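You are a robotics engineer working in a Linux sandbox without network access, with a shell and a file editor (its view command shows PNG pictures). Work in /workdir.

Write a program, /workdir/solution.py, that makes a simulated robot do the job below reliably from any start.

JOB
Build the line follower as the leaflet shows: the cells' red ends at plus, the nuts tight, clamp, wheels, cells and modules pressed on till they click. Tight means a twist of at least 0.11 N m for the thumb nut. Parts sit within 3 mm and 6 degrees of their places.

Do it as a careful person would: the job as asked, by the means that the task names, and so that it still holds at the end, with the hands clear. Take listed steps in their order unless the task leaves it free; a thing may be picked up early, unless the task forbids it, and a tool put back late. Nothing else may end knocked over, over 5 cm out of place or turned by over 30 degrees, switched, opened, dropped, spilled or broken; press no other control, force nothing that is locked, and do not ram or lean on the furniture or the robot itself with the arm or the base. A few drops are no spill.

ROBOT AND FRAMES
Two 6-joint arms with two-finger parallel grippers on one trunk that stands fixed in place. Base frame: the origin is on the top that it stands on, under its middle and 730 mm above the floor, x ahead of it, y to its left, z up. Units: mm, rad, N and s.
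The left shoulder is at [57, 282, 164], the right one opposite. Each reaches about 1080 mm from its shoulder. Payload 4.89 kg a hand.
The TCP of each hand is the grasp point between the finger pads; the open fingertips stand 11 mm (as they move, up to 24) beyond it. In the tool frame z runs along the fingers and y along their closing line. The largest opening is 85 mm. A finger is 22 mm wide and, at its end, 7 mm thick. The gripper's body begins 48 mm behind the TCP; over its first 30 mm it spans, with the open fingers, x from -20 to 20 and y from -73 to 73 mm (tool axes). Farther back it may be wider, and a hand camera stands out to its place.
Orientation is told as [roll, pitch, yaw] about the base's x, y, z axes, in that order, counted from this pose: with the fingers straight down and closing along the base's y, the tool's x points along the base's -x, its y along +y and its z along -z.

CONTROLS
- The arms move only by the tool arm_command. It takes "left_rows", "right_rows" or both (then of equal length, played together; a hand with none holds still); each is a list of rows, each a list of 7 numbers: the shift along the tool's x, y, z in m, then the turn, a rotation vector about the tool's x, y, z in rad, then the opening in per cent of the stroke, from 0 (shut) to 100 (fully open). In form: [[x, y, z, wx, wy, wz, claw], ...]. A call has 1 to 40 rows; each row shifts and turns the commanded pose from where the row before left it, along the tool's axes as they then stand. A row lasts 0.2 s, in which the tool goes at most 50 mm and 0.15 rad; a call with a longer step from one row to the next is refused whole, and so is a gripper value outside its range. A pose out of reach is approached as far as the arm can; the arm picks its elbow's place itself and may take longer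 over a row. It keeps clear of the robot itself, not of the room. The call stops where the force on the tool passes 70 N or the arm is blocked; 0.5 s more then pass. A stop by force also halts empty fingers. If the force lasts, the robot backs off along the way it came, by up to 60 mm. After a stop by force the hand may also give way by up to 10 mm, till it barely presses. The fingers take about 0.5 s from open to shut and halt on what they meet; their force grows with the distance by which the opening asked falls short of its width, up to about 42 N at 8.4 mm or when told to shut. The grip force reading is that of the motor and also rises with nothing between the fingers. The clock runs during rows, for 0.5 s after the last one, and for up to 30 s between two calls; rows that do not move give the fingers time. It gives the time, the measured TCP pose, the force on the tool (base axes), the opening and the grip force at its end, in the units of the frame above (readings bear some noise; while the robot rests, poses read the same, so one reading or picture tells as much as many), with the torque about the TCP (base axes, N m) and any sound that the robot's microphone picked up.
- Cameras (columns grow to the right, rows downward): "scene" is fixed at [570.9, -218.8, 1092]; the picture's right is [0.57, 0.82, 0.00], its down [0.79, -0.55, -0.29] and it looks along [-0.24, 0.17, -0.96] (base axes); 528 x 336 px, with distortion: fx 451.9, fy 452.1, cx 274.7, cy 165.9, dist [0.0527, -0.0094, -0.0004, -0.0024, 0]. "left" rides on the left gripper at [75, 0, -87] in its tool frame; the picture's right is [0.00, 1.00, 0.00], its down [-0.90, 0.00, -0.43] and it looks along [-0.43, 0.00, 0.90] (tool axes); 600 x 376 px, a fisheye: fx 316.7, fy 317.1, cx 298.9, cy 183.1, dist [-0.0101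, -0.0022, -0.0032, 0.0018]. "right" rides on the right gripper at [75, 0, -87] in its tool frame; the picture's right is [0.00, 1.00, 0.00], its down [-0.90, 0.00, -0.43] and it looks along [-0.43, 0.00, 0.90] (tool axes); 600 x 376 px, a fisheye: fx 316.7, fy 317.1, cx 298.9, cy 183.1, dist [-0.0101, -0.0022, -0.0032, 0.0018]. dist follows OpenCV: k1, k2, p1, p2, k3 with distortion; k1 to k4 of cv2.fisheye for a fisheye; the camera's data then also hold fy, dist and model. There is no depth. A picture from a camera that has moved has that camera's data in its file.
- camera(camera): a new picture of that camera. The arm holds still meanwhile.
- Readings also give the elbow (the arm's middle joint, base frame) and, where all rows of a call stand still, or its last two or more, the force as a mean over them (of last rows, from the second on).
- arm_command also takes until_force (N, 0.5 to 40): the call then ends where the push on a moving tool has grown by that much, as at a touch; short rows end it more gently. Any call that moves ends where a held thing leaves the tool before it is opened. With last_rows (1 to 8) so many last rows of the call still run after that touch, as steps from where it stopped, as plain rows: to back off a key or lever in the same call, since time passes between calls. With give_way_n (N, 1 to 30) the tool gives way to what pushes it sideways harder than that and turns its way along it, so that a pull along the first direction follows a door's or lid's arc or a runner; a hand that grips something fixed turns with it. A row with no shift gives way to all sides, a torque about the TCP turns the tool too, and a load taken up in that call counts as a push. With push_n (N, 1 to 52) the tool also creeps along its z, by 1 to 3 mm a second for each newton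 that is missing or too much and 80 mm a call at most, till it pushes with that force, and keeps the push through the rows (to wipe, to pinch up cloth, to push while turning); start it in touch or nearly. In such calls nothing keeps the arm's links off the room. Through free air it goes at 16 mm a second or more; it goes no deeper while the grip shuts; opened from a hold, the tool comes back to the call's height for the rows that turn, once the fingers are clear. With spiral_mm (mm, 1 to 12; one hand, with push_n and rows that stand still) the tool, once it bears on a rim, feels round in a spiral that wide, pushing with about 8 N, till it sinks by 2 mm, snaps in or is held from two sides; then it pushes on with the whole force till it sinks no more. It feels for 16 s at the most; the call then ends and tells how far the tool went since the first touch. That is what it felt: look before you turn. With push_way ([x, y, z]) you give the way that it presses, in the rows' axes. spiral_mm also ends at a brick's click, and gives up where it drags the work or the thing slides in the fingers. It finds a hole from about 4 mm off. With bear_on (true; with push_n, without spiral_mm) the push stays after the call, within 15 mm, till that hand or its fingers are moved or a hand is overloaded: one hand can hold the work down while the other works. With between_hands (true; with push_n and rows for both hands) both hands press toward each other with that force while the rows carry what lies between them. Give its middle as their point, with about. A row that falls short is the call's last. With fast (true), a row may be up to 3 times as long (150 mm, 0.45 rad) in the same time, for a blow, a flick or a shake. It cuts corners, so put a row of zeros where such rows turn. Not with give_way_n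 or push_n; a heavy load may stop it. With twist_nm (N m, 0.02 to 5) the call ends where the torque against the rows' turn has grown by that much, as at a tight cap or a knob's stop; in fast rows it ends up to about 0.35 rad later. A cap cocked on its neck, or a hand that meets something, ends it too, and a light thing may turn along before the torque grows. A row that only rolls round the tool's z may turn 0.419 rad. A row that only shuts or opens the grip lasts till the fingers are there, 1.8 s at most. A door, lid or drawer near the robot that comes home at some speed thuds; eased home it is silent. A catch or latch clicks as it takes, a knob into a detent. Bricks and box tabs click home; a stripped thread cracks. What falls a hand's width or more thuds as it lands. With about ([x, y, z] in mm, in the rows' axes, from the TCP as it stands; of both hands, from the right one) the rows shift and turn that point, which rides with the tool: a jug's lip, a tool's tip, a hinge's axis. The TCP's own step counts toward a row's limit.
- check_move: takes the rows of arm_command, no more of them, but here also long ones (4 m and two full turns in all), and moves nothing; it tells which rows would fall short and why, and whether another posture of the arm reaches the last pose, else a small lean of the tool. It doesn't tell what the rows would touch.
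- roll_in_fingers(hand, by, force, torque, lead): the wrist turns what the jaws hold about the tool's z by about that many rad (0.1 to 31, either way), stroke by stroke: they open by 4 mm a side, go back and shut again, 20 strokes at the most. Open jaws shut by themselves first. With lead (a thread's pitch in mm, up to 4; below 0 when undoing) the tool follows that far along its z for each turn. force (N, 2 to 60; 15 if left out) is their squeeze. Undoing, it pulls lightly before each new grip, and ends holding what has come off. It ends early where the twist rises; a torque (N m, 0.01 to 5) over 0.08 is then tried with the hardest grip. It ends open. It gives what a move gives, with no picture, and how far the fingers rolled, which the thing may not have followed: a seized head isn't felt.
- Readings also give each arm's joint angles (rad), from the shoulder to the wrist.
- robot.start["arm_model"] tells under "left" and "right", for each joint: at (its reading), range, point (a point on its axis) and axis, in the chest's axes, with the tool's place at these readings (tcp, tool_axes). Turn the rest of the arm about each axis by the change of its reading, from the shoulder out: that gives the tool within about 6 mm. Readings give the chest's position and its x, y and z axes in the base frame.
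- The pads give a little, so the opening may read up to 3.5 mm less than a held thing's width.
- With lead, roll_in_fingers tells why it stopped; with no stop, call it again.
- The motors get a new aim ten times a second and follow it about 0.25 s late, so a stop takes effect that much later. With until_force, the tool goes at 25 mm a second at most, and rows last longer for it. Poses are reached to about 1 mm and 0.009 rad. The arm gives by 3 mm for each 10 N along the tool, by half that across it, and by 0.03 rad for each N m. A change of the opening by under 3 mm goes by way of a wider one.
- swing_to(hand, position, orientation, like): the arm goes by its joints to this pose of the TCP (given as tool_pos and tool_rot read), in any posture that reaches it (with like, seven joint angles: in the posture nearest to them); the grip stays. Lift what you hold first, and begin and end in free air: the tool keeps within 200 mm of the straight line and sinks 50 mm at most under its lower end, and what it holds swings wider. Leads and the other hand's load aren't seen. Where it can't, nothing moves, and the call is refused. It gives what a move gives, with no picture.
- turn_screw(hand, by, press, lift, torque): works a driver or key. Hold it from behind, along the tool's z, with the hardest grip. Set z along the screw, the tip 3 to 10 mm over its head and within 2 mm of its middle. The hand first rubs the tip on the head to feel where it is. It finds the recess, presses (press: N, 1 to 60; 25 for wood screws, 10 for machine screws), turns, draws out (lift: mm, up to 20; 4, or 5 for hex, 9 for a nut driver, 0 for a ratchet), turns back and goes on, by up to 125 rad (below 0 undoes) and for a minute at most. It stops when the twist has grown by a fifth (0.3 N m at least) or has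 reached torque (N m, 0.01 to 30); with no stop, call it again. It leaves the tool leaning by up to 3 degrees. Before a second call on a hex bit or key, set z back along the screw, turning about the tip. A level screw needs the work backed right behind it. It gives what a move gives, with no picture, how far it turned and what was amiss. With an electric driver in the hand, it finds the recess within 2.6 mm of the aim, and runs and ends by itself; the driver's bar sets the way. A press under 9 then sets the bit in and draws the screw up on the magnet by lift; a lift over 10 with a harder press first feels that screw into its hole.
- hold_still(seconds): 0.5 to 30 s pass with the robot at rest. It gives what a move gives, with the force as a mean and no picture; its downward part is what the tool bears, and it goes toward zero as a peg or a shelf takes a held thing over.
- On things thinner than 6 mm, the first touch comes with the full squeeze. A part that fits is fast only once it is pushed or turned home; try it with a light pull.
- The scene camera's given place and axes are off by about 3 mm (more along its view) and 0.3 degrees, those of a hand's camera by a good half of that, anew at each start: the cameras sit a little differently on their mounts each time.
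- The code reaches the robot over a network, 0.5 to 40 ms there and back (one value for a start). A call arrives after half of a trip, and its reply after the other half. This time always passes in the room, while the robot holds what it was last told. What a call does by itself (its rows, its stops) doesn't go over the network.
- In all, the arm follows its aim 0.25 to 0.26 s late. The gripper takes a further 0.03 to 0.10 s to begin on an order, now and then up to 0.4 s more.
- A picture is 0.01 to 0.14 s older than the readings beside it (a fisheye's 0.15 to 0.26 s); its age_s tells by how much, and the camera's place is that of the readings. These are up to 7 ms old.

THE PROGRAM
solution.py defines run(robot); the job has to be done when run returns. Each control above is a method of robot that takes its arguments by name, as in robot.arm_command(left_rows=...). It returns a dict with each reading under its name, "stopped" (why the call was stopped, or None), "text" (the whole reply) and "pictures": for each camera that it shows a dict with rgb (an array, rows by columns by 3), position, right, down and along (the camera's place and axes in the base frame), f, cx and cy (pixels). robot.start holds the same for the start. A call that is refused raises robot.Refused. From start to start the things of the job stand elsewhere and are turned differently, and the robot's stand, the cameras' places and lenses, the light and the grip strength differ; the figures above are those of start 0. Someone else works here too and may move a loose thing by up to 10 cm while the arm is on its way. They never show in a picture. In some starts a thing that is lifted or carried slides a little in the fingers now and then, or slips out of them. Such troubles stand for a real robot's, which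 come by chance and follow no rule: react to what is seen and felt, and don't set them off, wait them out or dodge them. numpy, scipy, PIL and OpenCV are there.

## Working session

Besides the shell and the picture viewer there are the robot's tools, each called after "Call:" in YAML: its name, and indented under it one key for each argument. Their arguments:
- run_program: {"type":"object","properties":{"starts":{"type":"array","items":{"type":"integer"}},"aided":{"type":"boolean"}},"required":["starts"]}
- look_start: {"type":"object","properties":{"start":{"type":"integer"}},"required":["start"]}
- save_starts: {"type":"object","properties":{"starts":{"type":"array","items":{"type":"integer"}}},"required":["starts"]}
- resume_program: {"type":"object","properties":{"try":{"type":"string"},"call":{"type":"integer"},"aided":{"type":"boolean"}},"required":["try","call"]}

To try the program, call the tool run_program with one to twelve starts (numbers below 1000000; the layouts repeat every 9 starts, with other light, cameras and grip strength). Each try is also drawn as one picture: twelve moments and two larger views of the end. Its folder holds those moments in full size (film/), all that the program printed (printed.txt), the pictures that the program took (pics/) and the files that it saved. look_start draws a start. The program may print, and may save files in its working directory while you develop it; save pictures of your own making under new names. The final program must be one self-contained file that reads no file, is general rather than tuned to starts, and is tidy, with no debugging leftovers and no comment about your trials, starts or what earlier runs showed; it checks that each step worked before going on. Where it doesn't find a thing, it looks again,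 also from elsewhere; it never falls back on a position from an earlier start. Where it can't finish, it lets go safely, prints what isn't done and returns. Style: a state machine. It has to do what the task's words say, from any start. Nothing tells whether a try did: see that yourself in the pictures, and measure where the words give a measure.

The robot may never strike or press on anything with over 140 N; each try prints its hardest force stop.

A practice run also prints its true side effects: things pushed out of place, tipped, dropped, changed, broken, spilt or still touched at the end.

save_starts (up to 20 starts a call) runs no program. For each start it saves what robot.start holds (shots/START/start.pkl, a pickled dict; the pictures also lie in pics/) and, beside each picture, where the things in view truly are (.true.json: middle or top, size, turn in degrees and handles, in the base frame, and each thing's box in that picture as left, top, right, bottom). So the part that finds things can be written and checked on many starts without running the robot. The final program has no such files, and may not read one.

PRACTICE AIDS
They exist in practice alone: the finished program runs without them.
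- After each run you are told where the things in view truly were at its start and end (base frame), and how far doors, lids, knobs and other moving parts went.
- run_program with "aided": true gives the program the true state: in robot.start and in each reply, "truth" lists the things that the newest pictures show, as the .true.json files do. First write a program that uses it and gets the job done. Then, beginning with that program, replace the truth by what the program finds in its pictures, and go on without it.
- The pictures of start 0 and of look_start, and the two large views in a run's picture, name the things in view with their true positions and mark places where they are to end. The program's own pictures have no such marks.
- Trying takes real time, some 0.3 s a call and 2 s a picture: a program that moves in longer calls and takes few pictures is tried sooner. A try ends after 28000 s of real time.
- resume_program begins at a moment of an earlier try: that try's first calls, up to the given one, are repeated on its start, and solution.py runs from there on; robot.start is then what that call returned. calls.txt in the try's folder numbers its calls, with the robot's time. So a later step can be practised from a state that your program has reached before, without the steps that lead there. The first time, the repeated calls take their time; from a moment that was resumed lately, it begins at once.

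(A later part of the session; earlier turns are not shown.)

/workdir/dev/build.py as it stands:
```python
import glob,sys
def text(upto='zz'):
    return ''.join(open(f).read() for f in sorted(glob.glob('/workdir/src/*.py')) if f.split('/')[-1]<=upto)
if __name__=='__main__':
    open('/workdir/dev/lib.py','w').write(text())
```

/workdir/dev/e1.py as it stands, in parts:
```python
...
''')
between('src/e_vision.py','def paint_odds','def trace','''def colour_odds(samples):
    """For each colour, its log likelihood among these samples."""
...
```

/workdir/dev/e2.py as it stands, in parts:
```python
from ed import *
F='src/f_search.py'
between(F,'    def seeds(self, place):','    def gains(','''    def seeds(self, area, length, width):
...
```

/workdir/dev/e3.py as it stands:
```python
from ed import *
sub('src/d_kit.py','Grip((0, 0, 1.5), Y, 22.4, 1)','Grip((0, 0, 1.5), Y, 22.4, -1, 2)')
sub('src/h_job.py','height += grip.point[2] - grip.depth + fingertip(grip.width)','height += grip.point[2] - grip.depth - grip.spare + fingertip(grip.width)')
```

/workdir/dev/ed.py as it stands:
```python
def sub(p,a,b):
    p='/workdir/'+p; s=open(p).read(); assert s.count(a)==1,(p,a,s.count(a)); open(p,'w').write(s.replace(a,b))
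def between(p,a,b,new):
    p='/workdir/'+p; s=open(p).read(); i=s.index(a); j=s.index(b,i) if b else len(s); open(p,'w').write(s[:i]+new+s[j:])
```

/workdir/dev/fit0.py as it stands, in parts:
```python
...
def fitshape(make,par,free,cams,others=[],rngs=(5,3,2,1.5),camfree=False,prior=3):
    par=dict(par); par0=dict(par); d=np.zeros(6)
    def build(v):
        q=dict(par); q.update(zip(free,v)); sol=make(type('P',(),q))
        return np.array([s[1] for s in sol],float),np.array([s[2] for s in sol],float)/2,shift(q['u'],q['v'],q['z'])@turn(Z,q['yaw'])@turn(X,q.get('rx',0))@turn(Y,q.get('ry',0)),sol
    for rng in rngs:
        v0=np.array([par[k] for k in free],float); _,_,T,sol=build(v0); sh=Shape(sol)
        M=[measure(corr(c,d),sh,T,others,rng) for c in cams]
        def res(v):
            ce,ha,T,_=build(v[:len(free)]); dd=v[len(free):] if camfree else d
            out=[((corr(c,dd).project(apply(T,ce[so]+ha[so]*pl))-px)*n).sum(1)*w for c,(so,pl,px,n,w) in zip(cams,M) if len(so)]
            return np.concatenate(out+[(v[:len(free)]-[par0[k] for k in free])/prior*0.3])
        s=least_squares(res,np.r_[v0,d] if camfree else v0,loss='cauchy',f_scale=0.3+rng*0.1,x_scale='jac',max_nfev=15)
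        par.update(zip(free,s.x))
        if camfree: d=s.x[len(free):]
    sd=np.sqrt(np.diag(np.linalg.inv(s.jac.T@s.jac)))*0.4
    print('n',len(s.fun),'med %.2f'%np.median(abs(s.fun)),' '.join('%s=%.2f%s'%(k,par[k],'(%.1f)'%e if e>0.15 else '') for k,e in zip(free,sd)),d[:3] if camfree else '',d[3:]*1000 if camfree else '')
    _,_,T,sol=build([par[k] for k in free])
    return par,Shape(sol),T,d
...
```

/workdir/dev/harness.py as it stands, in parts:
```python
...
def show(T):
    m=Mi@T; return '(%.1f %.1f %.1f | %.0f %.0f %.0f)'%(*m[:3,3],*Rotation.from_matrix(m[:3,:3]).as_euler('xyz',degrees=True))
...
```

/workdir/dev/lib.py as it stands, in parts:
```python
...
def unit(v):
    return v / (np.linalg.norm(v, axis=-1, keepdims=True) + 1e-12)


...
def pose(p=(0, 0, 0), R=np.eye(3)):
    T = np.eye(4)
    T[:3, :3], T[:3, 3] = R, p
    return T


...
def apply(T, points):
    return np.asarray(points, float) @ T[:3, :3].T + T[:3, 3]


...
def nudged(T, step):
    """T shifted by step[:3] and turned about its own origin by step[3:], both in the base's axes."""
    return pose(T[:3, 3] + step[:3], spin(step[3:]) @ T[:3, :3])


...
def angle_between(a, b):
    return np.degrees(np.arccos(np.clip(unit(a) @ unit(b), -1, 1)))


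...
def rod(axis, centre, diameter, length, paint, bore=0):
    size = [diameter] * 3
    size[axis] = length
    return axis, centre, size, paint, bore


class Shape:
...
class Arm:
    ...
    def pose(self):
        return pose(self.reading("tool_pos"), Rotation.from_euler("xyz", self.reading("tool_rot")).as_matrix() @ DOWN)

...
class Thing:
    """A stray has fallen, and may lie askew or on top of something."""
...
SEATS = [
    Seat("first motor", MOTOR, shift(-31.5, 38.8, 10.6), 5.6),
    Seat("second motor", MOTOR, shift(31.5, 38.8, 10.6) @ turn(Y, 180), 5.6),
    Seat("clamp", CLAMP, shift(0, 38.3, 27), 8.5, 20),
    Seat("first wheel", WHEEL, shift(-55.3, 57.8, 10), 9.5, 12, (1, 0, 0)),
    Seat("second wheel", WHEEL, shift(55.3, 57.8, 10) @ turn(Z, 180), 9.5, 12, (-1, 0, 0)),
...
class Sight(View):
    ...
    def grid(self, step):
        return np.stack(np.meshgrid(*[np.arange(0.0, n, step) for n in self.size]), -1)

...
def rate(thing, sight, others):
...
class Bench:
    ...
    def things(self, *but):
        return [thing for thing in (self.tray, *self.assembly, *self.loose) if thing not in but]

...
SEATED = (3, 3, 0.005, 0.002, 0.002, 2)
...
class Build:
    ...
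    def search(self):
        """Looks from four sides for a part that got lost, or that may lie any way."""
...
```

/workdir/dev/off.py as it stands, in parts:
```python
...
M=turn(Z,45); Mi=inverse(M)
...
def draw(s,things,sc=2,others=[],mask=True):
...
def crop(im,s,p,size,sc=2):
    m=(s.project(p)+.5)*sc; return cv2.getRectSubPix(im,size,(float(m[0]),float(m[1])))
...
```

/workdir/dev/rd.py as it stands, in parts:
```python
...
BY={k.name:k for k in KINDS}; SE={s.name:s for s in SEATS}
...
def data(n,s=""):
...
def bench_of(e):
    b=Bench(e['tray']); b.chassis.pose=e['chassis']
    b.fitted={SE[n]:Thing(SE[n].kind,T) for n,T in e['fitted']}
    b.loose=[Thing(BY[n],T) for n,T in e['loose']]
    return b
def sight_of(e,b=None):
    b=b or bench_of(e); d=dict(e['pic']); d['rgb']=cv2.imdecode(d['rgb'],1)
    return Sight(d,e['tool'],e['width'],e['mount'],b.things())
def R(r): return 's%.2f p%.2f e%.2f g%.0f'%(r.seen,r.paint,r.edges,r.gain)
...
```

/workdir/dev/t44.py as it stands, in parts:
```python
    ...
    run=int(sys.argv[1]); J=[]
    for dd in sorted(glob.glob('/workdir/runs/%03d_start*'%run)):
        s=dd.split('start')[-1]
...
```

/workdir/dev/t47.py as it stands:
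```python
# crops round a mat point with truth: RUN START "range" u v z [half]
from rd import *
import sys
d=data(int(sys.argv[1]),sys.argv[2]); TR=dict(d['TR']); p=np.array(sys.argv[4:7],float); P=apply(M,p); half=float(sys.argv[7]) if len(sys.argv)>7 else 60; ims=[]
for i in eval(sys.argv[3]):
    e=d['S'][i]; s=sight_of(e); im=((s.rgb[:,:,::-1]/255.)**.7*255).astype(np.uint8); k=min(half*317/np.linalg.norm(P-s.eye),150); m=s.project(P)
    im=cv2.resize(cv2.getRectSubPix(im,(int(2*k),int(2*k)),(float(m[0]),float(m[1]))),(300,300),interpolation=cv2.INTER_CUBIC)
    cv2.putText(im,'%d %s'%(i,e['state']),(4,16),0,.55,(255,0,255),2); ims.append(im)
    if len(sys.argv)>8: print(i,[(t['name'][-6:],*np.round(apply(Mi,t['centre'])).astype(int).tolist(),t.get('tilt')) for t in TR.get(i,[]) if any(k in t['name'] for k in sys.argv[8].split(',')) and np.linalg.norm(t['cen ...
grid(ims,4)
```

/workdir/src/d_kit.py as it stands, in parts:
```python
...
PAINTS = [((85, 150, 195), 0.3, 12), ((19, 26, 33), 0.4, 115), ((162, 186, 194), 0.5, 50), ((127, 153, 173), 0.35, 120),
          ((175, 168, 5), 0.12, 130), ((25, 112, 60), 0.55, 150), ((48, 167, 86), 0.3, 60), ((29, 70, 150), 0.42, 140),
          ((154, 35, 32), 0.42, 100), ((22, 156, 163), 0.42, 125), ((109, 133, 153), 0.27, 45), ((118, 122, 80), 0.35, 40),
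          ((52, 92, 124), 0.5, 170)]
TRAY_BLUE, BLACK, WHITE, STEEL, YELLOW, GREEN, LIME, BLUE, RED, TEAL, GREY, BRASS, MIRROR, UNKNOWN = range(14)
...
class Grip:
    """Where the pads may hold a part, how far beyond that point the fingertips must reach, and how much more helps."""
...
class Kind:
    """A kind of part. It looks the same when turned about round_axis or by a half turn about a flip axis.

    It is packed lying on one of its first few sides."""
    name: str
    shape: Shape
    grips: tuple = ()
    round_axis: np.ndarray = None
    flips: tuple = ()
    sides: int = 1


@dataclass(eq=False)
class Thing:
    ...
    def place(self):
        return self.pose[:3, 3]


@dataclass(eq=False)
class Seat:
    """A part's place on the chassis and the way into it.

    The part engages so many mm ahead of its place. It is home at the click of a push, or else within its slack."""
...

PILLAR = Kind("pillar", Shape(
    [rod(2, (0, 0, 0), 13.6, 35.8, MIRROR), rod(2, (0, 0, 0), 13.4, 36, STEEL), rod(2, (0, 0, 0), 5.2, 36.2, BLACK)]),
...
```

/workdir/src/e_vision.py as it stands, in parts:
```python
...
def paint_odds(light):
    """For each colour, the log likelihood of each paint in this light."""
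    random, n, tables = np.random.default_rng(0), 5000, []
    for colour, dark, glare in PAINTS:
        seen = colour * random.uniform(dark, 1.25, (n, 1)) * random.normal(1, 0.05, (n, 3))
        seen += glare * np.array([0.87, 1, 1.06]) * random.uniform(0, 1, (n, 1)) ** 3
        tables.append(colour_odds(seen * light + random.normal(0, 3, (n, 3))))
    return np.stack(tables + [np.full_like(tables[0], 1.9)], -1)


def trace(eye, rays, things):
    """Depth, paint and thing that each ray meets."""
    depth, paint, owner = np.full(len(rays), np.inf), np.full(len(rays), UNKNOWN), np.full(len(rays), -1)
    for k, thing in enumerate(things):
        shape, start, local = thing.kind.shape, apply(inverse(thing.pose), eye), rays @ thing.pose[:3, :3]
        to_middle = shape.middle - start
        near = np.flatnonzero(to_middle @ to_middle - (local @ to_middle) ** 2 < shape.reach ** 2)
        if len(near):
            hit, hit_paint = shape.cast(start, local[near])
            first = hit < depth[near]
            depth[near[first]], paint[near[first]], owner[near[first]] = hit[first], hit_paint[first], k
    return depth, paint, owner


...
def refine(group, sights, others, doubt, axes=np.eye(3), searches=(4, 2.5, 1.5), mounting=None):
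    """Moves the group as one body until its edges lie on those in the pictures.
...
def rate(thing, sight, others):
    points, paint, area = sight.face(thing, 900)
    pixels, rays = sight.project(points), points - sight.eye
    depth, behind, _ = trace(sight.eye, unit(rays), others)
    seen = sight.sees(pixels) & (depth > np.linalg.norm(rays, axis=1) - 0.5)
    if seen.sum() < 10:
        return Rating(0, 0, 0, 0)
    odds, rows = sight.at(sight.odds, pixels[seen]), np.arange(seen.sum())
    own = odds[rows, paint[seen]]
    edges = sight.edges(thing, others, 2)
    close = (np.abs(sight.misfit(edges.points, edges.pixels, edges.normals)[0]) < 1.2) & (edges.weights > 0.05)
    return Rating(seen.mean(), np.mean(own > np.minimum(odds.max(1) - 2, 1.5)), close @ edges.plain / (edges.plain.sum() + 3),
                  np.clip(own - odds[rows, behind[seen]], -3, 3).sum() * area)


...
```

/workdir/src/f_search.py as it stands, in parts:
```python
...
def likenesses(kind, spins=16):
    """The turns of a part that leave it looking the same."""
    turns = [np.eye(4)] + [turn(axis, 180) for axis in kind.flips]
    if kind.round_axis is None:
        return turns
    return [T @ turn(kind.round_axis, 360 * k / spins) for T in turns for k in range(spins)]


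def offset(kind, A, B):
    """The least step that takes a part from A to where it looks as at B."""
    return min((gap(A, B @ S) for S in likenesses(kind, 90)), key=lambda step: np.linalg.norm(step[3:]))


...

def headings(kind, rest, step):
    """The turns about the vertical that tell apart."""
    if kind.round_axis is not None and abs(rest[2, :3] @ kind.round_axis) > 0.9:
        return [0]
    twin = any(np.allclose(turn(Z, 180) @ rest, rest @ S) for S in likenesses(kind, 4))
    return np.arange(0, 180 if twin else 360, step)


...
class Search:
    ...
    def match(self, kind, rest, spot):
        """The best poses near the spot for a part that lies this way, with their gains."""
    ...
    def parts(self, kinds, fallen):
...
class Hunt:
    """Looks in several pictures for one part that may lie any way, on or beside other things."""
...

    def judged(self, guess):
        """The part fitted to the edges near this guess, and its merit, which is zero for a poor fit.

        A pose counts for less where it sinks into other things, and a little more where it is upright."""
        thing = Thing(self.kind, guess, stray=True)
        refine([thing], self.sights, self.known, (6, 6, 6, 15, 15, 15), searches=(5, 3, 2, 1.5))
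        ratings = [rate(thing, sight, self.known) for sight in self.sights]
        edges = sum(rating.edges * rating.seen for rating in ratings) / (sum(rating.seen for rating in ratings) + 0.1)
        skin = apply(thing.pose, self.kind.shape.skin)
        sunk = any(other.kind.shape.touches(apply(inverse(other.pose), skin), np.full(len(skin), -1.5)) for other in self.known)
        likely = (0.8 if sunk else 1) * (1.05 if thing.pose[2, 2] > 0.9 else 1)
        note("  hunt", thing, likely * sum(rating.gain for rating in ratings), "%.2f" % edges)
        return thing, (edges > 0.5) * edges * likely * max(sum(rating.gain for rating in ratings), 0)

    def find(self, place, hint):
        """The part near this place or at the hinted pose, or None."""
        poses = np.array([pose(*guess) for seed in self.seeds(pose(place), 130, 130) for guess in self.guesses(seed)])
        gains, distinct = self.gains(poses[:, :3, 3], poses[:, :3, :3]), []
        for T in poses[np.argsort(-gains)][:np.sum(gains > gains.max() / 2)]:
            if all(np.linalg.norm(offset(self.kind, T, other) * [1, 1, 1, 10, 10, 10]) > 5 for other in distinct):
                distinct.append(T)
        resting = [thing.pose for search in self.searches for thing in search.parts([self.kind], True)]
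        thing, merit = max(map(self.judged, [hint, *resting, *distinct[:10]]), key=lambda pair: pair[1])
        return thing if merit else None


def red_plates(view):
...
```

View /workdir/v/a.png

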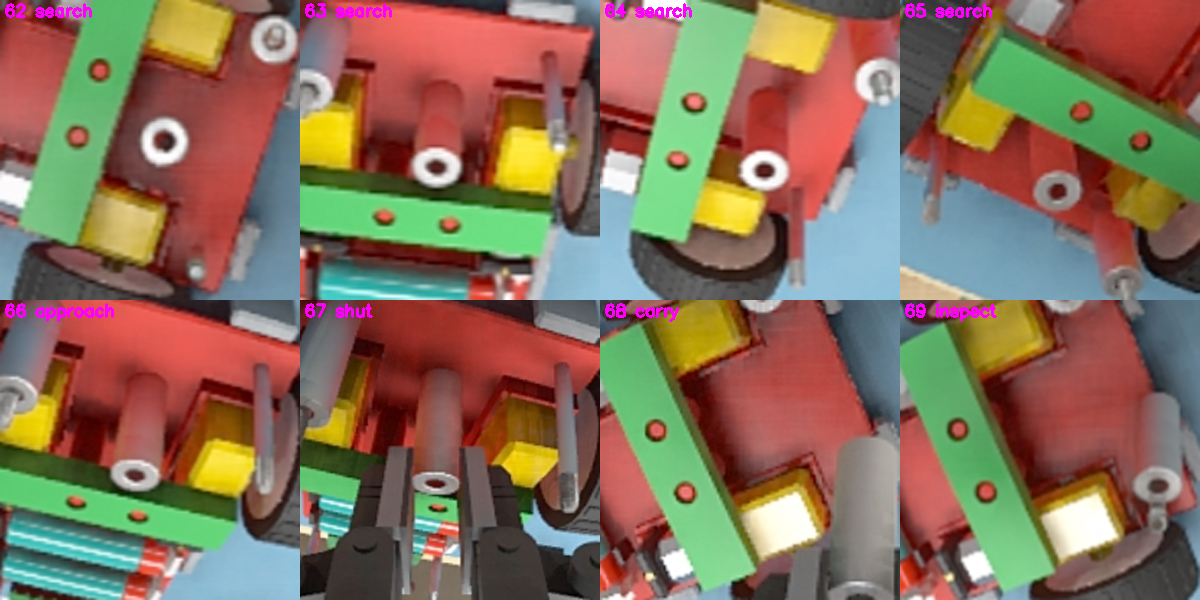

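```bash
cd /workdir/runs; for s in 24 26 33; do grep -A40 "DROP pillar" 025_start$s/log.txt | grep -v "move failed" | awk '/hunt/{n++; if(n<4)print; next} {print}' | sed 's/ real=.*pic=/ p/' | grep -v "^choose\|^recover\|^search" | head -11 | cut -c1-110; done; cd ../dev;  OMP_NUM_THREADS=1 python t47.py 25 24 "list(range(82,86))+[91,92,93,99]" 88 -267 15 35
```

```text
  DROP pillar 10 29 [-115.4 -22.9 75.9]
!! carry: the pillar slipped out
    hunt pillar(253.5 -176.3 48.1 | -18 4 -1) -1333.4 0.24
    hunt pillar(88.5 -266.3 15.2 | 92 -0 -8) 5941.8 0.48
    hunt pillar(88.9 -261.6 27.2 | 4 4 -50) 2346.3 0.23
  found None
survey pillar 2 t=657 p86
  found pillar(88.4 -266.1 15.5 | 91 0 -7)
  plan seat pillar(88.4 -266.1 15.5 | -180 89 83) w 13.6 lean 56 35
  hover pillar(88.4 -266.1 15.5 | -180 89 83) s1.00 p0.67 e0.39 g2196
  hover pillar(88.4 -266.1 15.5 | -180 89 83) s1.00 p0.76 e0.42 g2021
  DROP pillar 9 16 [-50.0 -72.7 109.8]
!! carry: the pillar slipped out
    hunt pillar(182.7 -316.5 46.7 | 25 7 2) -5224.7 0.13
    hunt pillar(116.3 -342.5 32.8 | -11 -4 -39) 1532.7 0.21
    hunt pillar(112.1 -351.6 15.3 | 88 -0 -31) 5911.3 0.46
  found None
survey pillar 3 t=579 p76
  found pillar(112.4 -351.1 15.4 | 89 -0 -32)
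  plan seat pillar(112.4 -351.1 15.4 | -1 -89 59) w 13.6 lean 34 55
  hover pillar(112.4 -351.1 15.4 | -1 -89 59) s1.00 p0.69 e0.27 g743
  hover pillar(112.4 -351.1 15.4 | -1 -89 59) s1.00 p0.63 e0.42 g764
  DROP pillar 14 16 [-29.6 -71.0 105.9]
!! carry: the pillar slipped out
    hunt pillar(184.3 -314.5 41.0 | 1 -13 -1) -3942.0 0.26
    hunt pillar(154.1 -371.4 27.0 | 3 -3 -40) 1966.9 0.19
    hunt pillar(151.3 -382.1 15.8 | 89 -0 -22) 6707.6 0.47
  found None
survey pillar 3 t=505 p66
  found pillar(149.5 -387.8 16.0 | 88 -0 -21)
  plan seat pillar(149.5 -387.8 16.0 | -0 -88 69) w 13.6 lean 33 55
  hover pillar(149.5 -387.8 16.0 | -0 -88 69) s1.00 p0.58 e0.18 g277
  hover pillar(149.5 -387.8 16.0 | -0 -88 69) s1.00 p0.64 e0.10 g422
```

View /workdir/v/a.png

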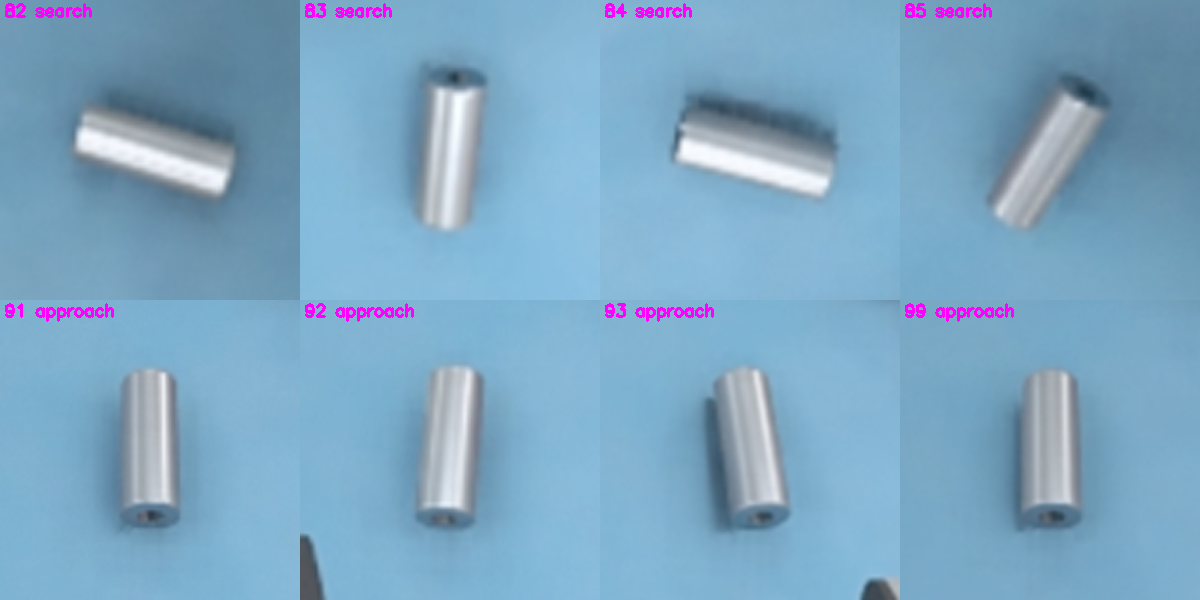

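```bash
cd /workdir/dev; cat > t48.py <<'E'
import glob,re,sys,collections,numpy as np
D=collections.defaultdict(list)
for r in sys.argv[1:]:
  for f in glob.glob('/workdir/runs/%03d_start*/log.txt'%int(r)):
    for l in open(f):
        if l.startswith('choose'): seat=re.sub('choose | t=.*','',l).strip()
        m=re.match(r'  inspect \[(.*)\] s(\S+) p(\S+) e(\S+) g(\S+)',l)
        if m: o=np.array(m[1].split(),float); D[seat].append((float(m[4]),float(m[2]),float(m[3]),float(m[5]),np.linalg.norm(o[:3]),np.linalg.norm(o[3:]),f[14:25]))
for k,v in D.items():
    v.sort(); print('%-13s n%d'%(k,len(v)),'e',[x[0] for x in v[:4]],'med',v[len(v)//2][0],'smin',min(x[1] for x in v),'off max %.1f %.1f'%(max(x[4] for x in v),max(x[5] for x in v)),v[0][-1])
E
python t48.py 21 24 25
cat > e4.py <<'E'
from ed import *
K='src/d_kit.py'
sub(K,'''    It is packed lying on one of its first few sides."""''','''    It is packed on one of its first few sides. A shiny part has another look when it lies."""''')
sub(K,'''    sides: int = 1
''','''    sides: int = 1
    lying: Shape = None
''')
sub(K,'''        return self.pose[:3, 3]

''','''        return self.pose[:3, 3]

    @property
    def look(self):
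        return self.kind.lying if self.kind.lying and abs(self.pose[2, 2]) < 0.7 else self.kind.shape

''')
between(K,'PILLAR = Kind(','DECK = ','''TUBES = [Shape([rod(2, (0, 0, 0), 13.6, 35.8, side), rod(2, (0, 0, 0), 13.4, 36, ends), rod(2, (0, 0, 0), 5.2, 36.2, BLACK)])
         for side, ends in ((MIRROR, STEEL), (STEEL, MIRROR))]
PILLAR = Kind("pillar", TUBES[0], (Grip((0, 0, 9), Y, 13.6, 2, 3), Grip((0, 0, 0), Z, 36, 0, 3, 20)),
              round_axis=Z, flips=(X,), lying=TUBES[1])

''')
V='src/e_vision.py'
sub(V,'shape, start, local = thing.kind.shape, apply','shape, start, local = thing.look, apply')
sub(V,'''    """For each colour, the log likelihood of each paint in this light."""
    random, n, tables = np.random.default_rng(0), 5000, []
    for colour, dark, glare in PAINTS:
''','''    """For each colour, the log likelihood of each paint in this light. A mirror may show the red chassis too."""
    random, n, tables = np.random.default_rng(0), 5000, []
    for k, (colour, dark, glare) in enumerate(PAINTS):
        if k == MIRROR:
            colour = colour + np.maximum(random.uniform(-1, 1, (n, 1)), 0) * np.subtract(PAINTS[RED][0], colour)
''')
F='src/f_search.py'
sub(F,'''def headings(''','''def levelled(kind, T):
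    """The nearest pose in which a side of the part is level; its top stays in place."""
    T = max((T @ S for S in likenesses(kind, 90)), key=lambda T: np.abs(T[2, :3]).max())
    k = np.abs(T[2, :3]).argmax()
    up = T[:3, k] * np.sign(T[2, k])
    return nudged(T, np.r_[(up - Z) * kind.shape.high[k], unit(np.cross(up, Z)) * np.radians(angle_between(up, Z))])


def headings(''')
sub(F,'''    def judged(self, guess):''','''    def judged(self, guess, sway, likely):''')
sub(F,'(6, 6, 6, 15, 15, 15)','(6, 6, 6, sway, sway, 15)')
sub(F,'likely = (0.8 if sunk','likely *= (0.8 if sunk')
between(F,'        resting = [thing.pose for','        return thing if merit','''        resting = [thing.pose for search in self.searches for thing in search.parts([self.kind], True)]
        level = [levelled(self.kind, T) for T in resting[:2] + distinct[:4]]
        guesses = [(hint, 0.05, 1.4)] + [(T, 0.05, 1.2) for T in level] + [(T, 15, 1) for T in [hint] + resting + distinct[:8]]
        thing, merit = max((self.judged(*guess) for guess in guesses), key=lambda pair: pair[1])
''')
sub(F,'''"""The part near this place or at the hinted pose, or None."""''','''"""The part near this place or at the hinted pose, or None. The hint and level poses are the likelier ones."""''')
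E
python e4.py; python build.py; cat > t43.py <<'E'
# re-run Hunt on saved searches and compare with truth: t43.py RUNS [kind]
from rd import *
import sys,re,lib
def job(a):
    run,st,i=a; d=data(run,st); S=d['S']; TR=dict(d['TR']); e=S[i]; b=bench_of(e); seat=SE[e['seat']]; sights=[sight_of(x,b) for x in S[i:i+4]]
    L=[]; lib.note=lambda *a: L.append(a); t=time.time()
    place=np.mean([s.eye+230*s.pose[:3,2] for s in sights],0)
    f=Hunt(seat.kind,sights,b.things(),b.ground).find(place,b.chassis.pose@seat.pose)
    known=[T[:3,3] for n,T in e['loose']+e['fitted'] if n.split()[0]!='x' and (BY.get(n) or SE[n].kind) is seat.kind]
    tr=[x for j in range(i,i+4) for x in TR.get(j,[]) if seat.kind.name.split()[-1] in x['name'] and min([np.linalg.norm(np.array(x['centre'])-k) for k in known]+[99])>9]
    L.sort(key=lambda a:-max(a[2],1)*float(a[3])); o=[L[0]]+[a for a in L if np.linalg.norm(offset(seat.kind,a[1].pose,L[0][1].pose)*[1,1,1,20,20,20])>5][:1]
    s=' T%s t%s'%(apply(Mi,tr[0]['centre']).round().astype(int),tr[0].get('tilt')) if tr else ''
    for a in o:
        m=Mi@a[1].pose; s+=' | %s t%.0f m%.0f e%s'%(m[:3,3].round().astype(int),np.degrees(np.arccos(np.clip(m[2,2],-1,1))),a[2]*float(a[3])/100,a[3])
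    return re.sub(' +',' ','%d.%s/%d %s %.0fs %s%s'%(run,st,i,seat.kind.name[-6:],time.time()-t,'' if f else 'NONE',s))
if __name__=='__main__':
    J=[]
    for run in eval(sys.argv[1]):
      for dd in sorted(glob.glob('/workdir/runs/%03d_start*'%run)):
        st=dd.split('start')[-1]; S=data(run,st)['S']; i=0; seen=collections.Counter()
        while i<len(S):
            if S[i]['state']=='search':
                seen[S[i]['seat']]+=1
                if seen[S[i]['seat']]<=int(sys.argv[3]) and re.search(sys.argv[2],S[i]['seat']): J.append((run,st,i))
                i+=3
            i+=1
    import multiprocessing as mp
    for r in mp.Pool(2).imap(job,J): print(r,flush=True)
E
OMP_NUM_THREADS=1 python t43.py "24,25" pillar 2
```

```text
first motor   n27 e [0.59, 0.59, 0.61, 0.62] med 0.7 smin 0.98 off max 1.5 1.7 021_start9/
second motor  n27 e [0.51, 0.52, 0.55, 0.58] med 0.65 smin 0.98 off max 1.1 1.9 025_start24
clamp         n26 e [0.88, 0.89, 0.9, 0.9] med 0.92 smin 1.0 off max 1.3 0.8 021_start7/
first wheel   n26 e [0.31, 0.41, 0.46, 0.51] med 0.71 smin 1.0 off max 1.4 1.8 021_start9/
second wheel  n26 e [0.32, 0.35, 0.36, 0.37] med 0.76 smin 0.8 off max 1.7 2.4 021_start7/
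line sensor   n25 e [0.35, 0.38, 0.39, 0.42] med 0.44 smin 1.0 off max 0.4 1.1 025_start25
cell 1        n25 e [0.8, 0.81, 0.83, 0.86] med 0.9 smin 0.88 off max 1.2 0.9 021_start7/
cell 2        n24 e [0.41, 0.71, 0.81, 0.85] med 0.92 smin 0.94 off max 1.6 1.0 021_start9/
pillar 1      n23 e [0.33, 0.46, 0.5, 0.51] med 0.6 smin 0.75 off max 1.6 0.7 021_start7/
pillar 2      n23 e [0.2, 0.25, 0.39, 0.45] med 0.58 smin 0.85 off max 2.8 0.8 025_start30
pillar 3      n22 e [0.51, 0.53, 0.54, 0.55] med 0.71 smin 0.84 off max 2.1 1.1 021_start8/
pillar 4      n22 e [0.41, 0.49, 0.54, 0.56] med 0.83 smin 0.84 off max 1.3 1.8 024_start14
top deck      n20 e [0.76, 0.78, 0.86, 0.87] med 0.91 smin 0.94 off max 1.6 1.0 021_start6/
thumb nut 1   n20 e [0.64, 0.65, 0.65, 0.66] med 0.68 smin 1.0 off max 1.3 0.1 024_start11
thumb nut 2   n17 e [0.55, 0.73, 0.73, 0.75] med 0.81 smin 1.0 off max 0.8 0.1 025_start25
thumb nut 3   n16 e [0.51, 0.53, 0.56, 0.57] med 0.67 smin 1.0 off max 1.1 0.1 021_start8/
thumb nut 4   n16 e [0.51, 0.54, 0.55, 0.58] med 0.62 smin 1.0 off max 1.0 0.1 024_start14
sonar         n15 e [0.46, 0.55, 0.56, 0.59] med 0.66 smin 0.98 off max 1.0 1.2 021_start9/
motor driver  n15 e [0.68, 0.7, 0.71, 0.72] med 0.77 smin 1.0 off max 0.7 1.0 025_start26
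controller    n13 e [0.66, 0.7, 0.71, 0.74] med 0.76 smin 1.0 off max 0.7 0.9 021_start8/
24.11/67 pillar 21s T[ 199 -283 27] t0 | [ 200 -282 28] t0 m23 e0.76 | [ 371 -200 52] t79 m-1 e0.29
24.14/53 pillar 27s T[ 252 -264 27] t0 | [ 252 -264 27] t0 m28 e0.78 | [ 370 -199 51] t90 m-1 e0.50
24.16/53 pillar 14s T[ 74 -300 27] t0 | [ 73 -299 27] t0 m25 e0.78 | [ 21 -182 10] t90 m-15 e0.35
24.19/54 pillar 13s T[ 185 -171 46] t0 | [ 185 -171 46] t0 m52 e0.86 | [ 184 -168 46] t169 m30 e0.76
25.22/50 pillar 14s T[ 48 -349 27] t0 | [ 48 -349 27] t0 m27 e0.83 | [ 186 -172 46] t0 m0 e0.00
25.23/67 pillar 17s T[ 354 -172 46] t0 | [ 355 -172 46] t0 m42 e0.81 | [ 269 -191 49] t113 m0 e0.26
25.24/82 pillar 16s T[ 88 -267 15] t90 | [ 88 -266 15] t90 m59 e0.72 | [ 257 -173 47] t8 m-2 e0.30
25.24/95 pillar 18s T[ 88 -267 15] t90 | [ 89 -266 15] t90 m63 e0.77 | [ 257 -174 43] t11 m-1 e0.27
25.26/72 pillar 14s T[ 112 -352 15] t90 | [ 112 -352 15] t90 m52 e0.63 | [ 116 -342 30] t0 m5 e0.21
25.26/85 pillar 14s T[ 112 -352 15] t90 | [ 112 -351 15] t90 m49 e0.64 | [ 112 -350 17] t69 m19 e0.41
25.28/81 pillar 13s T[ 254 -172 46] t0 | [ 254 -172 46] t0 m47 e0.83 | [ 255 -168 47] t13 m27 e0.66
25.28/90 pillar 21s NONE T[ 305 -165 16] t90 | [ 329 -205 27] t90 m20 e0.20 | [ 327 -198 29] t105 m18 e0.23
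25.30/62 pillar 17s T[ 223 -191 46] t0 | [ 225 -197 48] t20 m7 e0.62 | [ 229 -194 47] t162 m6 e0.66
25.32/54 pillar 18s T[ 197 -309 27] t0 | [ 198 -309 27] t0 m22 e0.72 | [ 193 -307 28] t161 m14 e0.64
25.33/62 pillar 14s T[ 151 -383 15] t90 | [ 151 -382 16] t90 m51 e0.64 | [ 154 -371 27] t4 m4 e0.20
25.33/74 pillar 19s T[ 151 -383 15] t90 | [ 151 -382 15] t90 m58 e0.71 | [ 183 -315 50] t0 m-5 e0.14
```

```bash
cd /workdir/dev; cat > t49.py <<'E'
from rd import *
import sys,re,lib
run,st,i=int(sys.argv[1]),sys.argv[2],int(sys.argv[3])
d=data(run,st); S=d['S']; e=S[i]; b=bench_of(e); seat=SE[e['seat']]; sights=[sight_of(x,b) for x in S[i:i+4]]
lib.note=lambda *a: print(re.sub(' +',' ',show(a[1].pose)),'t%.0f g%.0f'%(np.degrees(np.arccos(np.clip(a[1].pose[2,2],-1,1))),a[2]),a[3])
H=Hunt(seat.kind,sights,b.things(),b.ground)
if len(sys.argv)>4: f=H.judged(M@pose(np.array(sys.argv[4:7],float)),0.05,1.2)[0]; print([R(rate(f,s,b.things())) for s in sights])
g=H.find(np.mean([s.eye+230*s.pose[:3,2] for s in sights],0),b.chassis.pose@seat.pose)
f=f if len(sys.argv)>4 else g
grid([crop(draw(s,[f],sc=4,others=b.things(),mask=False),s,f.place,(300,300),4) for s in sights],4)
E
OMP_NUM_THREADS=1 python t49.py 25 30 62 223 -191 46.5
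```

```text
 224.21 -191.13 46.03 | -0.0 0.0 -0.0 t0 g-735 0.76
['s1.00 p0.87 e0.97 g778', 's1.00 p0.88 e0.72 g-184', 's1.00 p0.50 e0.74 g-662', 's0.85 p0.37 e0.68 g-516']
 254.32 -167.28 47.19 | 0.0 -0.0 0.0 t0 g-2765 0.13
 224.22 -191.02 46.03 | 0.0 0.0 52.2 t0 g-617 0.74
 273.28 -189.55 47.54 | 90.0 0.0 -179.6 t90 g-290 0.03
 217.63 -201.46 56.15 | 90.0 0.0 -40.6 t90 g-2787 0.26
 224.21 -191.13 46.01 | 180.0 -0.0 -77.0 t180 g-701 0.76
 254.97 -167.22 47.81 | 0.3 -3.6 0.0 t4 g-1807 0.14
 224.67 -196.96 48.22 | -12.4 15.4 52.6 t20 g1068 0.62
 272.90 -190.66 50.30 | 149.4 -69.9 123.5 t107 g-23 0.07
 216.59 -199.96 57.93 | -46.4 22.7 -24.4 t50 g100 0.30
 228.90 -194.36 46.80 | -167.7 -13.5 -78.7 t162 g863 0.66
 226.33 -190.36 69.06 | -27.4 -46.2 -100.2 t52 g-1672 0.24
 230.99 -187.12 69.11 | 109.0 29.0 -49.8 t107 g-3190 0.18
 269.48 -186.19 50.81 | 176.6 70.2 -59.6 t110 g-476 0.34
 273.11 -190.06 45.47 | 161.1 26.9 -122.1 t148 g458 0.16
```

```bash
cd /workdir/dev; cat > e5.py <<'E'
from ed import *
V='src/e_vision.py'
sub(V,'np.clip(own - odds[rows, behind[seen]], -3, 3).sum() * area)','np.clip(own - odds[rows, behind[seen]], -3 * (paint[seen] != MIRROR), 3).sum() * area)')
E
python e5.py; python build.py; OMP_NUM_THREADS=1 python t43.py "24,25" pillar 1
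cat > t50.py <<'E'
# re-rate the inspect pictures, with the part present (true) and in the picture before it was there (absent)
from rd import *
import sys,lib,re
def job(a):
    run,st=a; S=data(run,st)['S']; out=[]
    for i,e in enumerate(S):
        if e['state']=='inspect' and re.search(sys.argv[2],e['seat']) and np.linalg.norm(e['goal'][:3,3]-SE[e['seat']].pose[:3,3])<4:
            b=bench_of(e); s=sight_of(e,b); seat=SE[e['seat']]; b.loose.pop(); refine(b.assembly,[s],[b.tray,*b.loose],SEATED,searches=(5,2.5,1.5))
            for name,se in (('here',seat),)+tuple(('gone',x) for x in SEATS[SEATS.index(seat)+1:] if x.kind is seat.kind)[:1]:
                th=Thing(se.kind,b.chassis.pose@se.pose); refine([th],[s],b.things(),(3,3,0.3,1,1,5)); r=rate(th,s,b.things())
                if r.seen>0.3: out.append((name,r.edges,r.gain,r.paint,'%d.%s/%d'%(run,st,i)))
    return out
if __name__=='__main__':
    import multiprocessing as mp
    J=[(r,d.split('start')[-1]) for r in eval(sys.argv[1]) for d in sorted(glob.glob('/workdir/runs/%03d_start*'%r))]
    O=sum(mp.Pool(2).map(job,J),[])
    for n,rev in (('here',False),('gone',True)):
        v=sorted([o for o in O if o[0]==n],key=lambda o:o[1],reverse=rev); print(n,len(v),' '.join('e%.2f g%.0f %s,'%(o[1],o[2],o[4]) for o in v[:9]),'med %.2f'%v[len(v)//2][1],'gain min/max',min(o[2] for o in v),max(o[2] for o in v))
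E
OMP_NUM_THREADS=1 python t50.py "21,24,25" pillar
```

```text
24.11/67 pillar 28s T[ 199 -283 27] t0 | [ 200 -282 28] t0 m24 e0.76 | [ 371 -200 52] t79 m-0 e0.29
24.14/53 pillar 42s T[ 252 -264 27] t0 | [ 252 -264 27] t0 m28 e0.78 | [ 352 -171 49] t0 m0 e0.15
24.16/53 pillar 25s T[ 74 -300 27] t0 | [ 73 -299 27] t0 m26 e0.78 | [ 257 -175 46] t1 m0 e0.11
24.19/54 pillar 23s T[ 185 -171 46] t0 | [ 185 -171 46] t0 m54 e0.86 | [ 184 -168 46] t169 m33 e0.76
25.22/50 pillar 23s T[ 48 -349 27] t0 | [ 48 -349 27] t0 m28 e0.83 | [ 186 -172 46] t0 m0 e0.00
25.23/67 pillar 25s T[ 354 -172 46] t0 | [ 355 -172 46] t0 m47 e0.81 | [ 269 -191 49] t113 m0 e0.26
25.24/82 pillar 28s T[ 88 -267 15] t90 | [ 88 -266 15] t90 m60 e0.72 | [ 258 -172 46] t0 m1 e0.25
25.26/72 pillar 26s T[ 112 -352 15] t90 | [ 112 -352 15] t90 m52 e0.63 | [ 116 -342 30] t0 m5 e0.21
25.28/81 pillar 23s T[ 254 -172 46] t0 | [ 254 -172 46] t0 m51 e0.83 | [ 255 -168 47] t13 m30 e0.66
25.30/62 pillar 27s T[ 223 -191 46] t0 | [ 224 -191 46] t0 m24 e0.74 | [ 229 -194 47] t162 m19 e0.66
25.32/54 pillar 26s T[ 197 -309 27] t0 | [ 198 -309 27] t0 m23 e0.73 | [ 193 -307 28] t161 m16 e0.64
25.33/62 pillar 19s T[ 151 -383 15] t90 | [ 151 -382 16] t90 m51 e0.64 | [ 154 -371 27] t4 m4 e0.20
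here 90 e0.08 g-295 25.28/88, e0.24 g391 25.30/69, e0.36 g1011 24.14/68, e0.37 g986 24.20/70, e0.42 g944 25.23/84, e0.45 g927 25.32/69, e0.47 g1321 24.11/64, e0.50 g1440 24.16/50, e0.50 g1661 21.8/52, med 0.69 gain min/max -294.81286890273924 2161.701649182157
gone 68 e0.31 g104 25.29/53, e0.27 g46 25.23/75, e0.23 g302 25.22/57, e0.23 g-10 25.28/88, e0.22 g-23 24.14/60, e0.21 g-48 24.11/79, e0.21 g-44 25.30/69, e0.20 g-13 25.32/61, e0.18 g-49 24.16/60, med 0.04 gain min/max -607.0251727630559 352.43302476596955
```

```bash
cd /workdir/runs; f(){ echo "== $1"; grep -v "hunt\|imprint" 025_start$1/log.txt | sed -n "/^choose $2/,/^choose $3/p" | cut -c1-${4:-130} | sed 's/ real=.*pic=/ p/' | grep -v "in hand \[0.0 0.0 0.0 0.0 0.0"; }; f 23 "first wheel" "line sensor" | grep -v "chassis \[\|move failed"; f 26 "first motor" "second motor" | head -8;  grep -B3 -A2 "did not get there" 025_start26/log.txt 025_start32/log.txt | cut -c21-260
```

```text
== 23
choose first wheel t=157 p26
  plan seat wheel(117.1 -159.3 36.9 | -0 3 0) w 55.6 lean 3 0
  hover wheel(117.7 -159.2 36.8 | -0 2 0) s1.00 p0.90 e0.73 g15710
  shut 56.0 [-0.5 -0.1 -0.2 0.1 -0.2 -0.3]
    touch 8.8 [-8.8 -0.1 -0.5 -0.1 0.1 -0.1] [0.4 0.1 0.5] 0
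    press 10 7.9 [-7.9 0.3 -0.5 -0.1 0.5 -0.2] [-10.0 -0.4 2.1] 0
    touch 10.3 [-10.3 0.7 -0.2 0.3 0.2 0.3] [-1.3 0.1 0.9] 0
    press 10 9.9 [-9.9 0.7 -0.3 0.2 0.3 0.1] [-9.9 -0.4 5.6] 0
    touch 0.8 [-0.8 -0.7 0.2 0.1 0.2 -0.1] [0.8 1.3 0.1] 1
    press 10 0.3 [-0.3 -0.2 0.0 0.1 0.8 -0.2] [-11.0 1.7 1.1] 1
  inspect [-1.0 0.6 0.1 -0.0 -1.5 -0.3] s1.00 p0.92 e0.74 g15001
choose second wheel t=214 p32
  plan seat wheel(522.4 -159.4 36.9 | 180 3 -180) w 55.6 lean 3 0
  hover wheel(522.6 -159.4 36.9 | 180 3 -180) s1.00 p0.99 e0.88 g17802
  shut 56.2 [0.1 -0.1 0.3 -0.1 -0.4 0.3]
    touch 7.6 [7.6 -0.3 -0.8 0.3 -0.0 0.2] [0.6 -0.4 0.2] 0
    press 10 6.7 [6.6 -0.1 0.5 0.4 -0.6 0.1] [9.4 1.9 1.4] 0
    touch 9.1 [9.1 -0.2 0.6 0.0 -0.6 0.0] [2.1 0.4 0.0] 0
    press 10 8.5 [8.5 -0.3 1.4 0.4 -0.7 -0.1] [9.5 2.4 0.2] 0
    touch 9.2 [9.2 -0.9 1.9 -0.0 0.0 0.2] [1.6 0.3 0.7] 0
    press 10 8.7 [8.7 -0.9 2.2 0.0 -0.5 0.1] [9.0 1.1 1.3] 0
    touch 9.3 [9.3 -0.3 0.7 0.3 -0.4 0.1] [-0.4 -0.6 3.0] 0
    press 10 8.9 [8.9 -0.2 0.9 0.2 -0.2 0.2] [9.8 -1.1 2.0] 0
!! insert: the wheel does not go into its place
recover second wheel t=276 p38
put_back second wheel t=276 p38
    touch -0.3 [-0.3 -0.4 -0.3 0.1 0.3 -0.3] [-0.9 0.8 0.4] 0
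    press 5 -0.4 [-0.2 -0.4 -0.4 0.1 0.3 -0.3] [-0.3 -0.3 5.6] 0
search second wheel t=294 p39
  found wheel(521.8 -159.2 36.8 | 0 3 180)
choose second wheel t=311 p43
  plan seat wheel(521.8 -159.2 36.8 | -180 3 180) w 55.6 lean 7 10
  hover wheel(521.6 -159.3 36.8 | -180 3 179) s1.00 p0.99 e0.88 g14978
  shut 55.9 [0.9 0.2 1.0 -0.3 -0.2 -0.0]
    touch 0.7 [0.7 -0.4 0.4 0.2 0.0 -0.0] [3.4 0.8 -1.0] 1
    press 10 0.4 [0.4 -0.4 0.9 0.2 -0.4 0.0] [8.7 1.2 0.0] 1
  inspect [0.7 -0.1 0.1 -0.0 0.7 0.4] s0.93 p0.98 e0.87 g11572
choose line sensor t=362 p47
== 26
choose first motor t=62 p14
  plan seat motor(31.1 -264.1 19.4 | -0 0 0) w 18.8 lean 0 0
  hover motor(30.0 -263.2 19.4 | 0 0 -0) s1.00 p0.91 e0.73 g8564
  shut 0.2 [-0.1 -0.2 -0.9 0.1 -0.1 -0.1]
!! grasp: the motor is not between the fingers
recover first motor t=75 p15
  forgot motor(30.0 -263.2 19.4 | 0 0 -0) s1.00 p0.00 e0.00 g-7657
  shut 56.0 [-0.4 -0.1 0.6 -0.1 0.1 -0.1]
  DROP wheel 9 12 [76.2 58.6 28.5]
     move failed 153 [0.0 -1.2 -2.5 0.2 -0.4 0.0] the held thing left the tool [-0.8 0.0 1.4] [0.8 0.4 1.9 130.7 89.9 1.3]
!! carry: the arm did not get there
recover second wheel t=274 real=381 call=153 pic=39
put_back second wheel t=274 real=381 call=153 pic=39

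    touch 1.0 [-0.7 -0.7 1.0 -0.1 -0.2 -0.1] [0.1 -0.1 1.3] 0
    press 5 0.9 [-0.8 -0.8 0.9 -0.1 -0.5 -0.0] [-0.3 0.6 5.9] 0
     move failed 491 [-2.8 -9.0 -0.2 -0.1 -0.1 0.0] None [-0.3 -0.3 0.0] [0.2 0.1 2.8 193.0 51.7 -51.7]
!! inspect: the arm did not get there
recover thumb nut 3 t=909 real=1276 call=491 pic=92
choose thumb nut 3 t=912 real=1280 call=493 pic=93
```

```bash
cd /workdir/dev; cat > t51.py <<'E'
import glob,re,sys,collections,numpy as np
np.set_printoptions(precision=1,suppress=True)
P=(0,-1.2,1.2,-2.2); D=collections.defaultdict(list); N=collections.defaultdict(collections.Counter)
for r in sys.argv[1:]:
  for f in sorted(glob.glob('/workdir/runs/%03d_start*/log.txt'%int(r))):
    k=0; cur=None; on=False
    for l in open(f):
        if l.startswith('choose'): seat=re.sub('choose | t=.*','',l).strip(); k=0; on=False
        if l.startswith('  plan seat'): on=True
        if l.startswith('put_back'): on=False
        m=re.match(r'    (touch|press \d+(?: spiral_mm)?) (\S+) \[(.*?)\] \[(.*?)\] (\d)',l)
        if m and on:
            g=np.array(m[3].split(),float)
            if m[1]=='touch': cur=[k,g[1],g[2]+P[k],float(m[2]),0,f[14:25]]; D[seat].append(cur); k+=1
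            cur[4]=int(m[5])
        if l.startswith('  inspect'): N[seat][k]+=1
print({k:dict(v) for k,v in N.items() if set(v)!={1}})
for seat in ('first wheel','second wheel'):
    for ok in (1,0):
        v=[c for c in D[seat] if bool(c[4])==ok]; print(seat,ok,' '.join('%s(%.1f %.1f|%.0f)'%('*'*c[0],c[1],c[2],c[3]) for c in sorted(v,key=lambda c:c[2])))
E
python t51.py 20 21 24 25
```

```text
{'first motor': {1: 26, 2: 3}, 'second motor': {1: 25, 2: 4}, 'first wheel': {1: 23, 3: 4, 2: 1}, 'second wheel': {1: 27, 2: 1}, 'pillar 1': {1: 23, 2: 2}, 'pillar 2': {2: 4, 1: 21}, 'pillar 3': {3: 2, 1: 22}, 'pillar 4': {1: 21, 2: 2}, 'top deck': {1: 19, 2: 2}, 'thumb nut 1': {1: 19, 2: 1, 3: 1}, 'thumb nut 3': {1: 16, 2: 1}}
first wheel 1 *(-0.2 -0.9|10) (1.4 -0.8|9) (0.3 -0.7|10) (-0.2 -0.6|8) (0.2 -0.5|7) (0.7 -0.4|8) (-0.1 -0.3|8) (0.7 -0.2|8) (0.7 0.0|8) (0.3 0.0|8) (0.4 0.1|8) (0.3 0.1|9) (-0.1 0.1|9) (-0.1 0.1|9) (0.6 0.2|9) (0.9 0.6|7) (0.2 0.6|1) (-0.0 0.6|0) (0.1 0.6|-0) (0.5 0.6|1) (0.4 0.7|0) **(-0.3 0.9|1) **(0.5 1.2|2) **(0.4 1.3|2) (0.3 1.3|0) (-0.1 1.4|-1) **(-0.7 1.4|1) (0.3 1.6|-0)
first wheel 0 *(0.3 -1.4|10) *(0.7 -1.4|10) *(0.5 -1.3|10) *(-0.3 -1.2|11) (0.0 -1.1|10) (0.2 -0.7|9) (-0.1 -0.5|9) (0.3 -0.4|9) (-0.3 -0.3|8)
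second wheel 1 *(-0.0 -0.5|9) (-0.0 -0.1|0) (0.9 -0.1|7) (-0.3 -0.1|5) (-1.1 0.1|1) (0.0 0.2|7) (-0.3 0.2|0) (-0.2 0.3|-0) (0.1 0.3|7) (-0.1 0.3|-1) (1.0 0.3|-0) (1.2 0.4|-0) (-0.2 0.4|0) (-0.4 0.4|1) (1.1 0.4|0) (0.3 0.5|-0) (0.8 0.5|1) (-0.2 0.5|-1) (-0.6 0.5|-0) (0.1 0.6|0) (-0.4 0.7|-1) (0.3 0.7|0) (-0.5 0.8|-0) (0.2 0.8|-1) (0.8 0.9|0) (0.1 0.9|-1) (-0.1 1.1|0) (1.1 1.6|2)
second wheel 0 ***(-0.3 -1.5|9) (-0.3 -0.8|8) *(-0.2 -0.6|9) (-0.6 0.9|8) **(-0.9 3.1|9)
```

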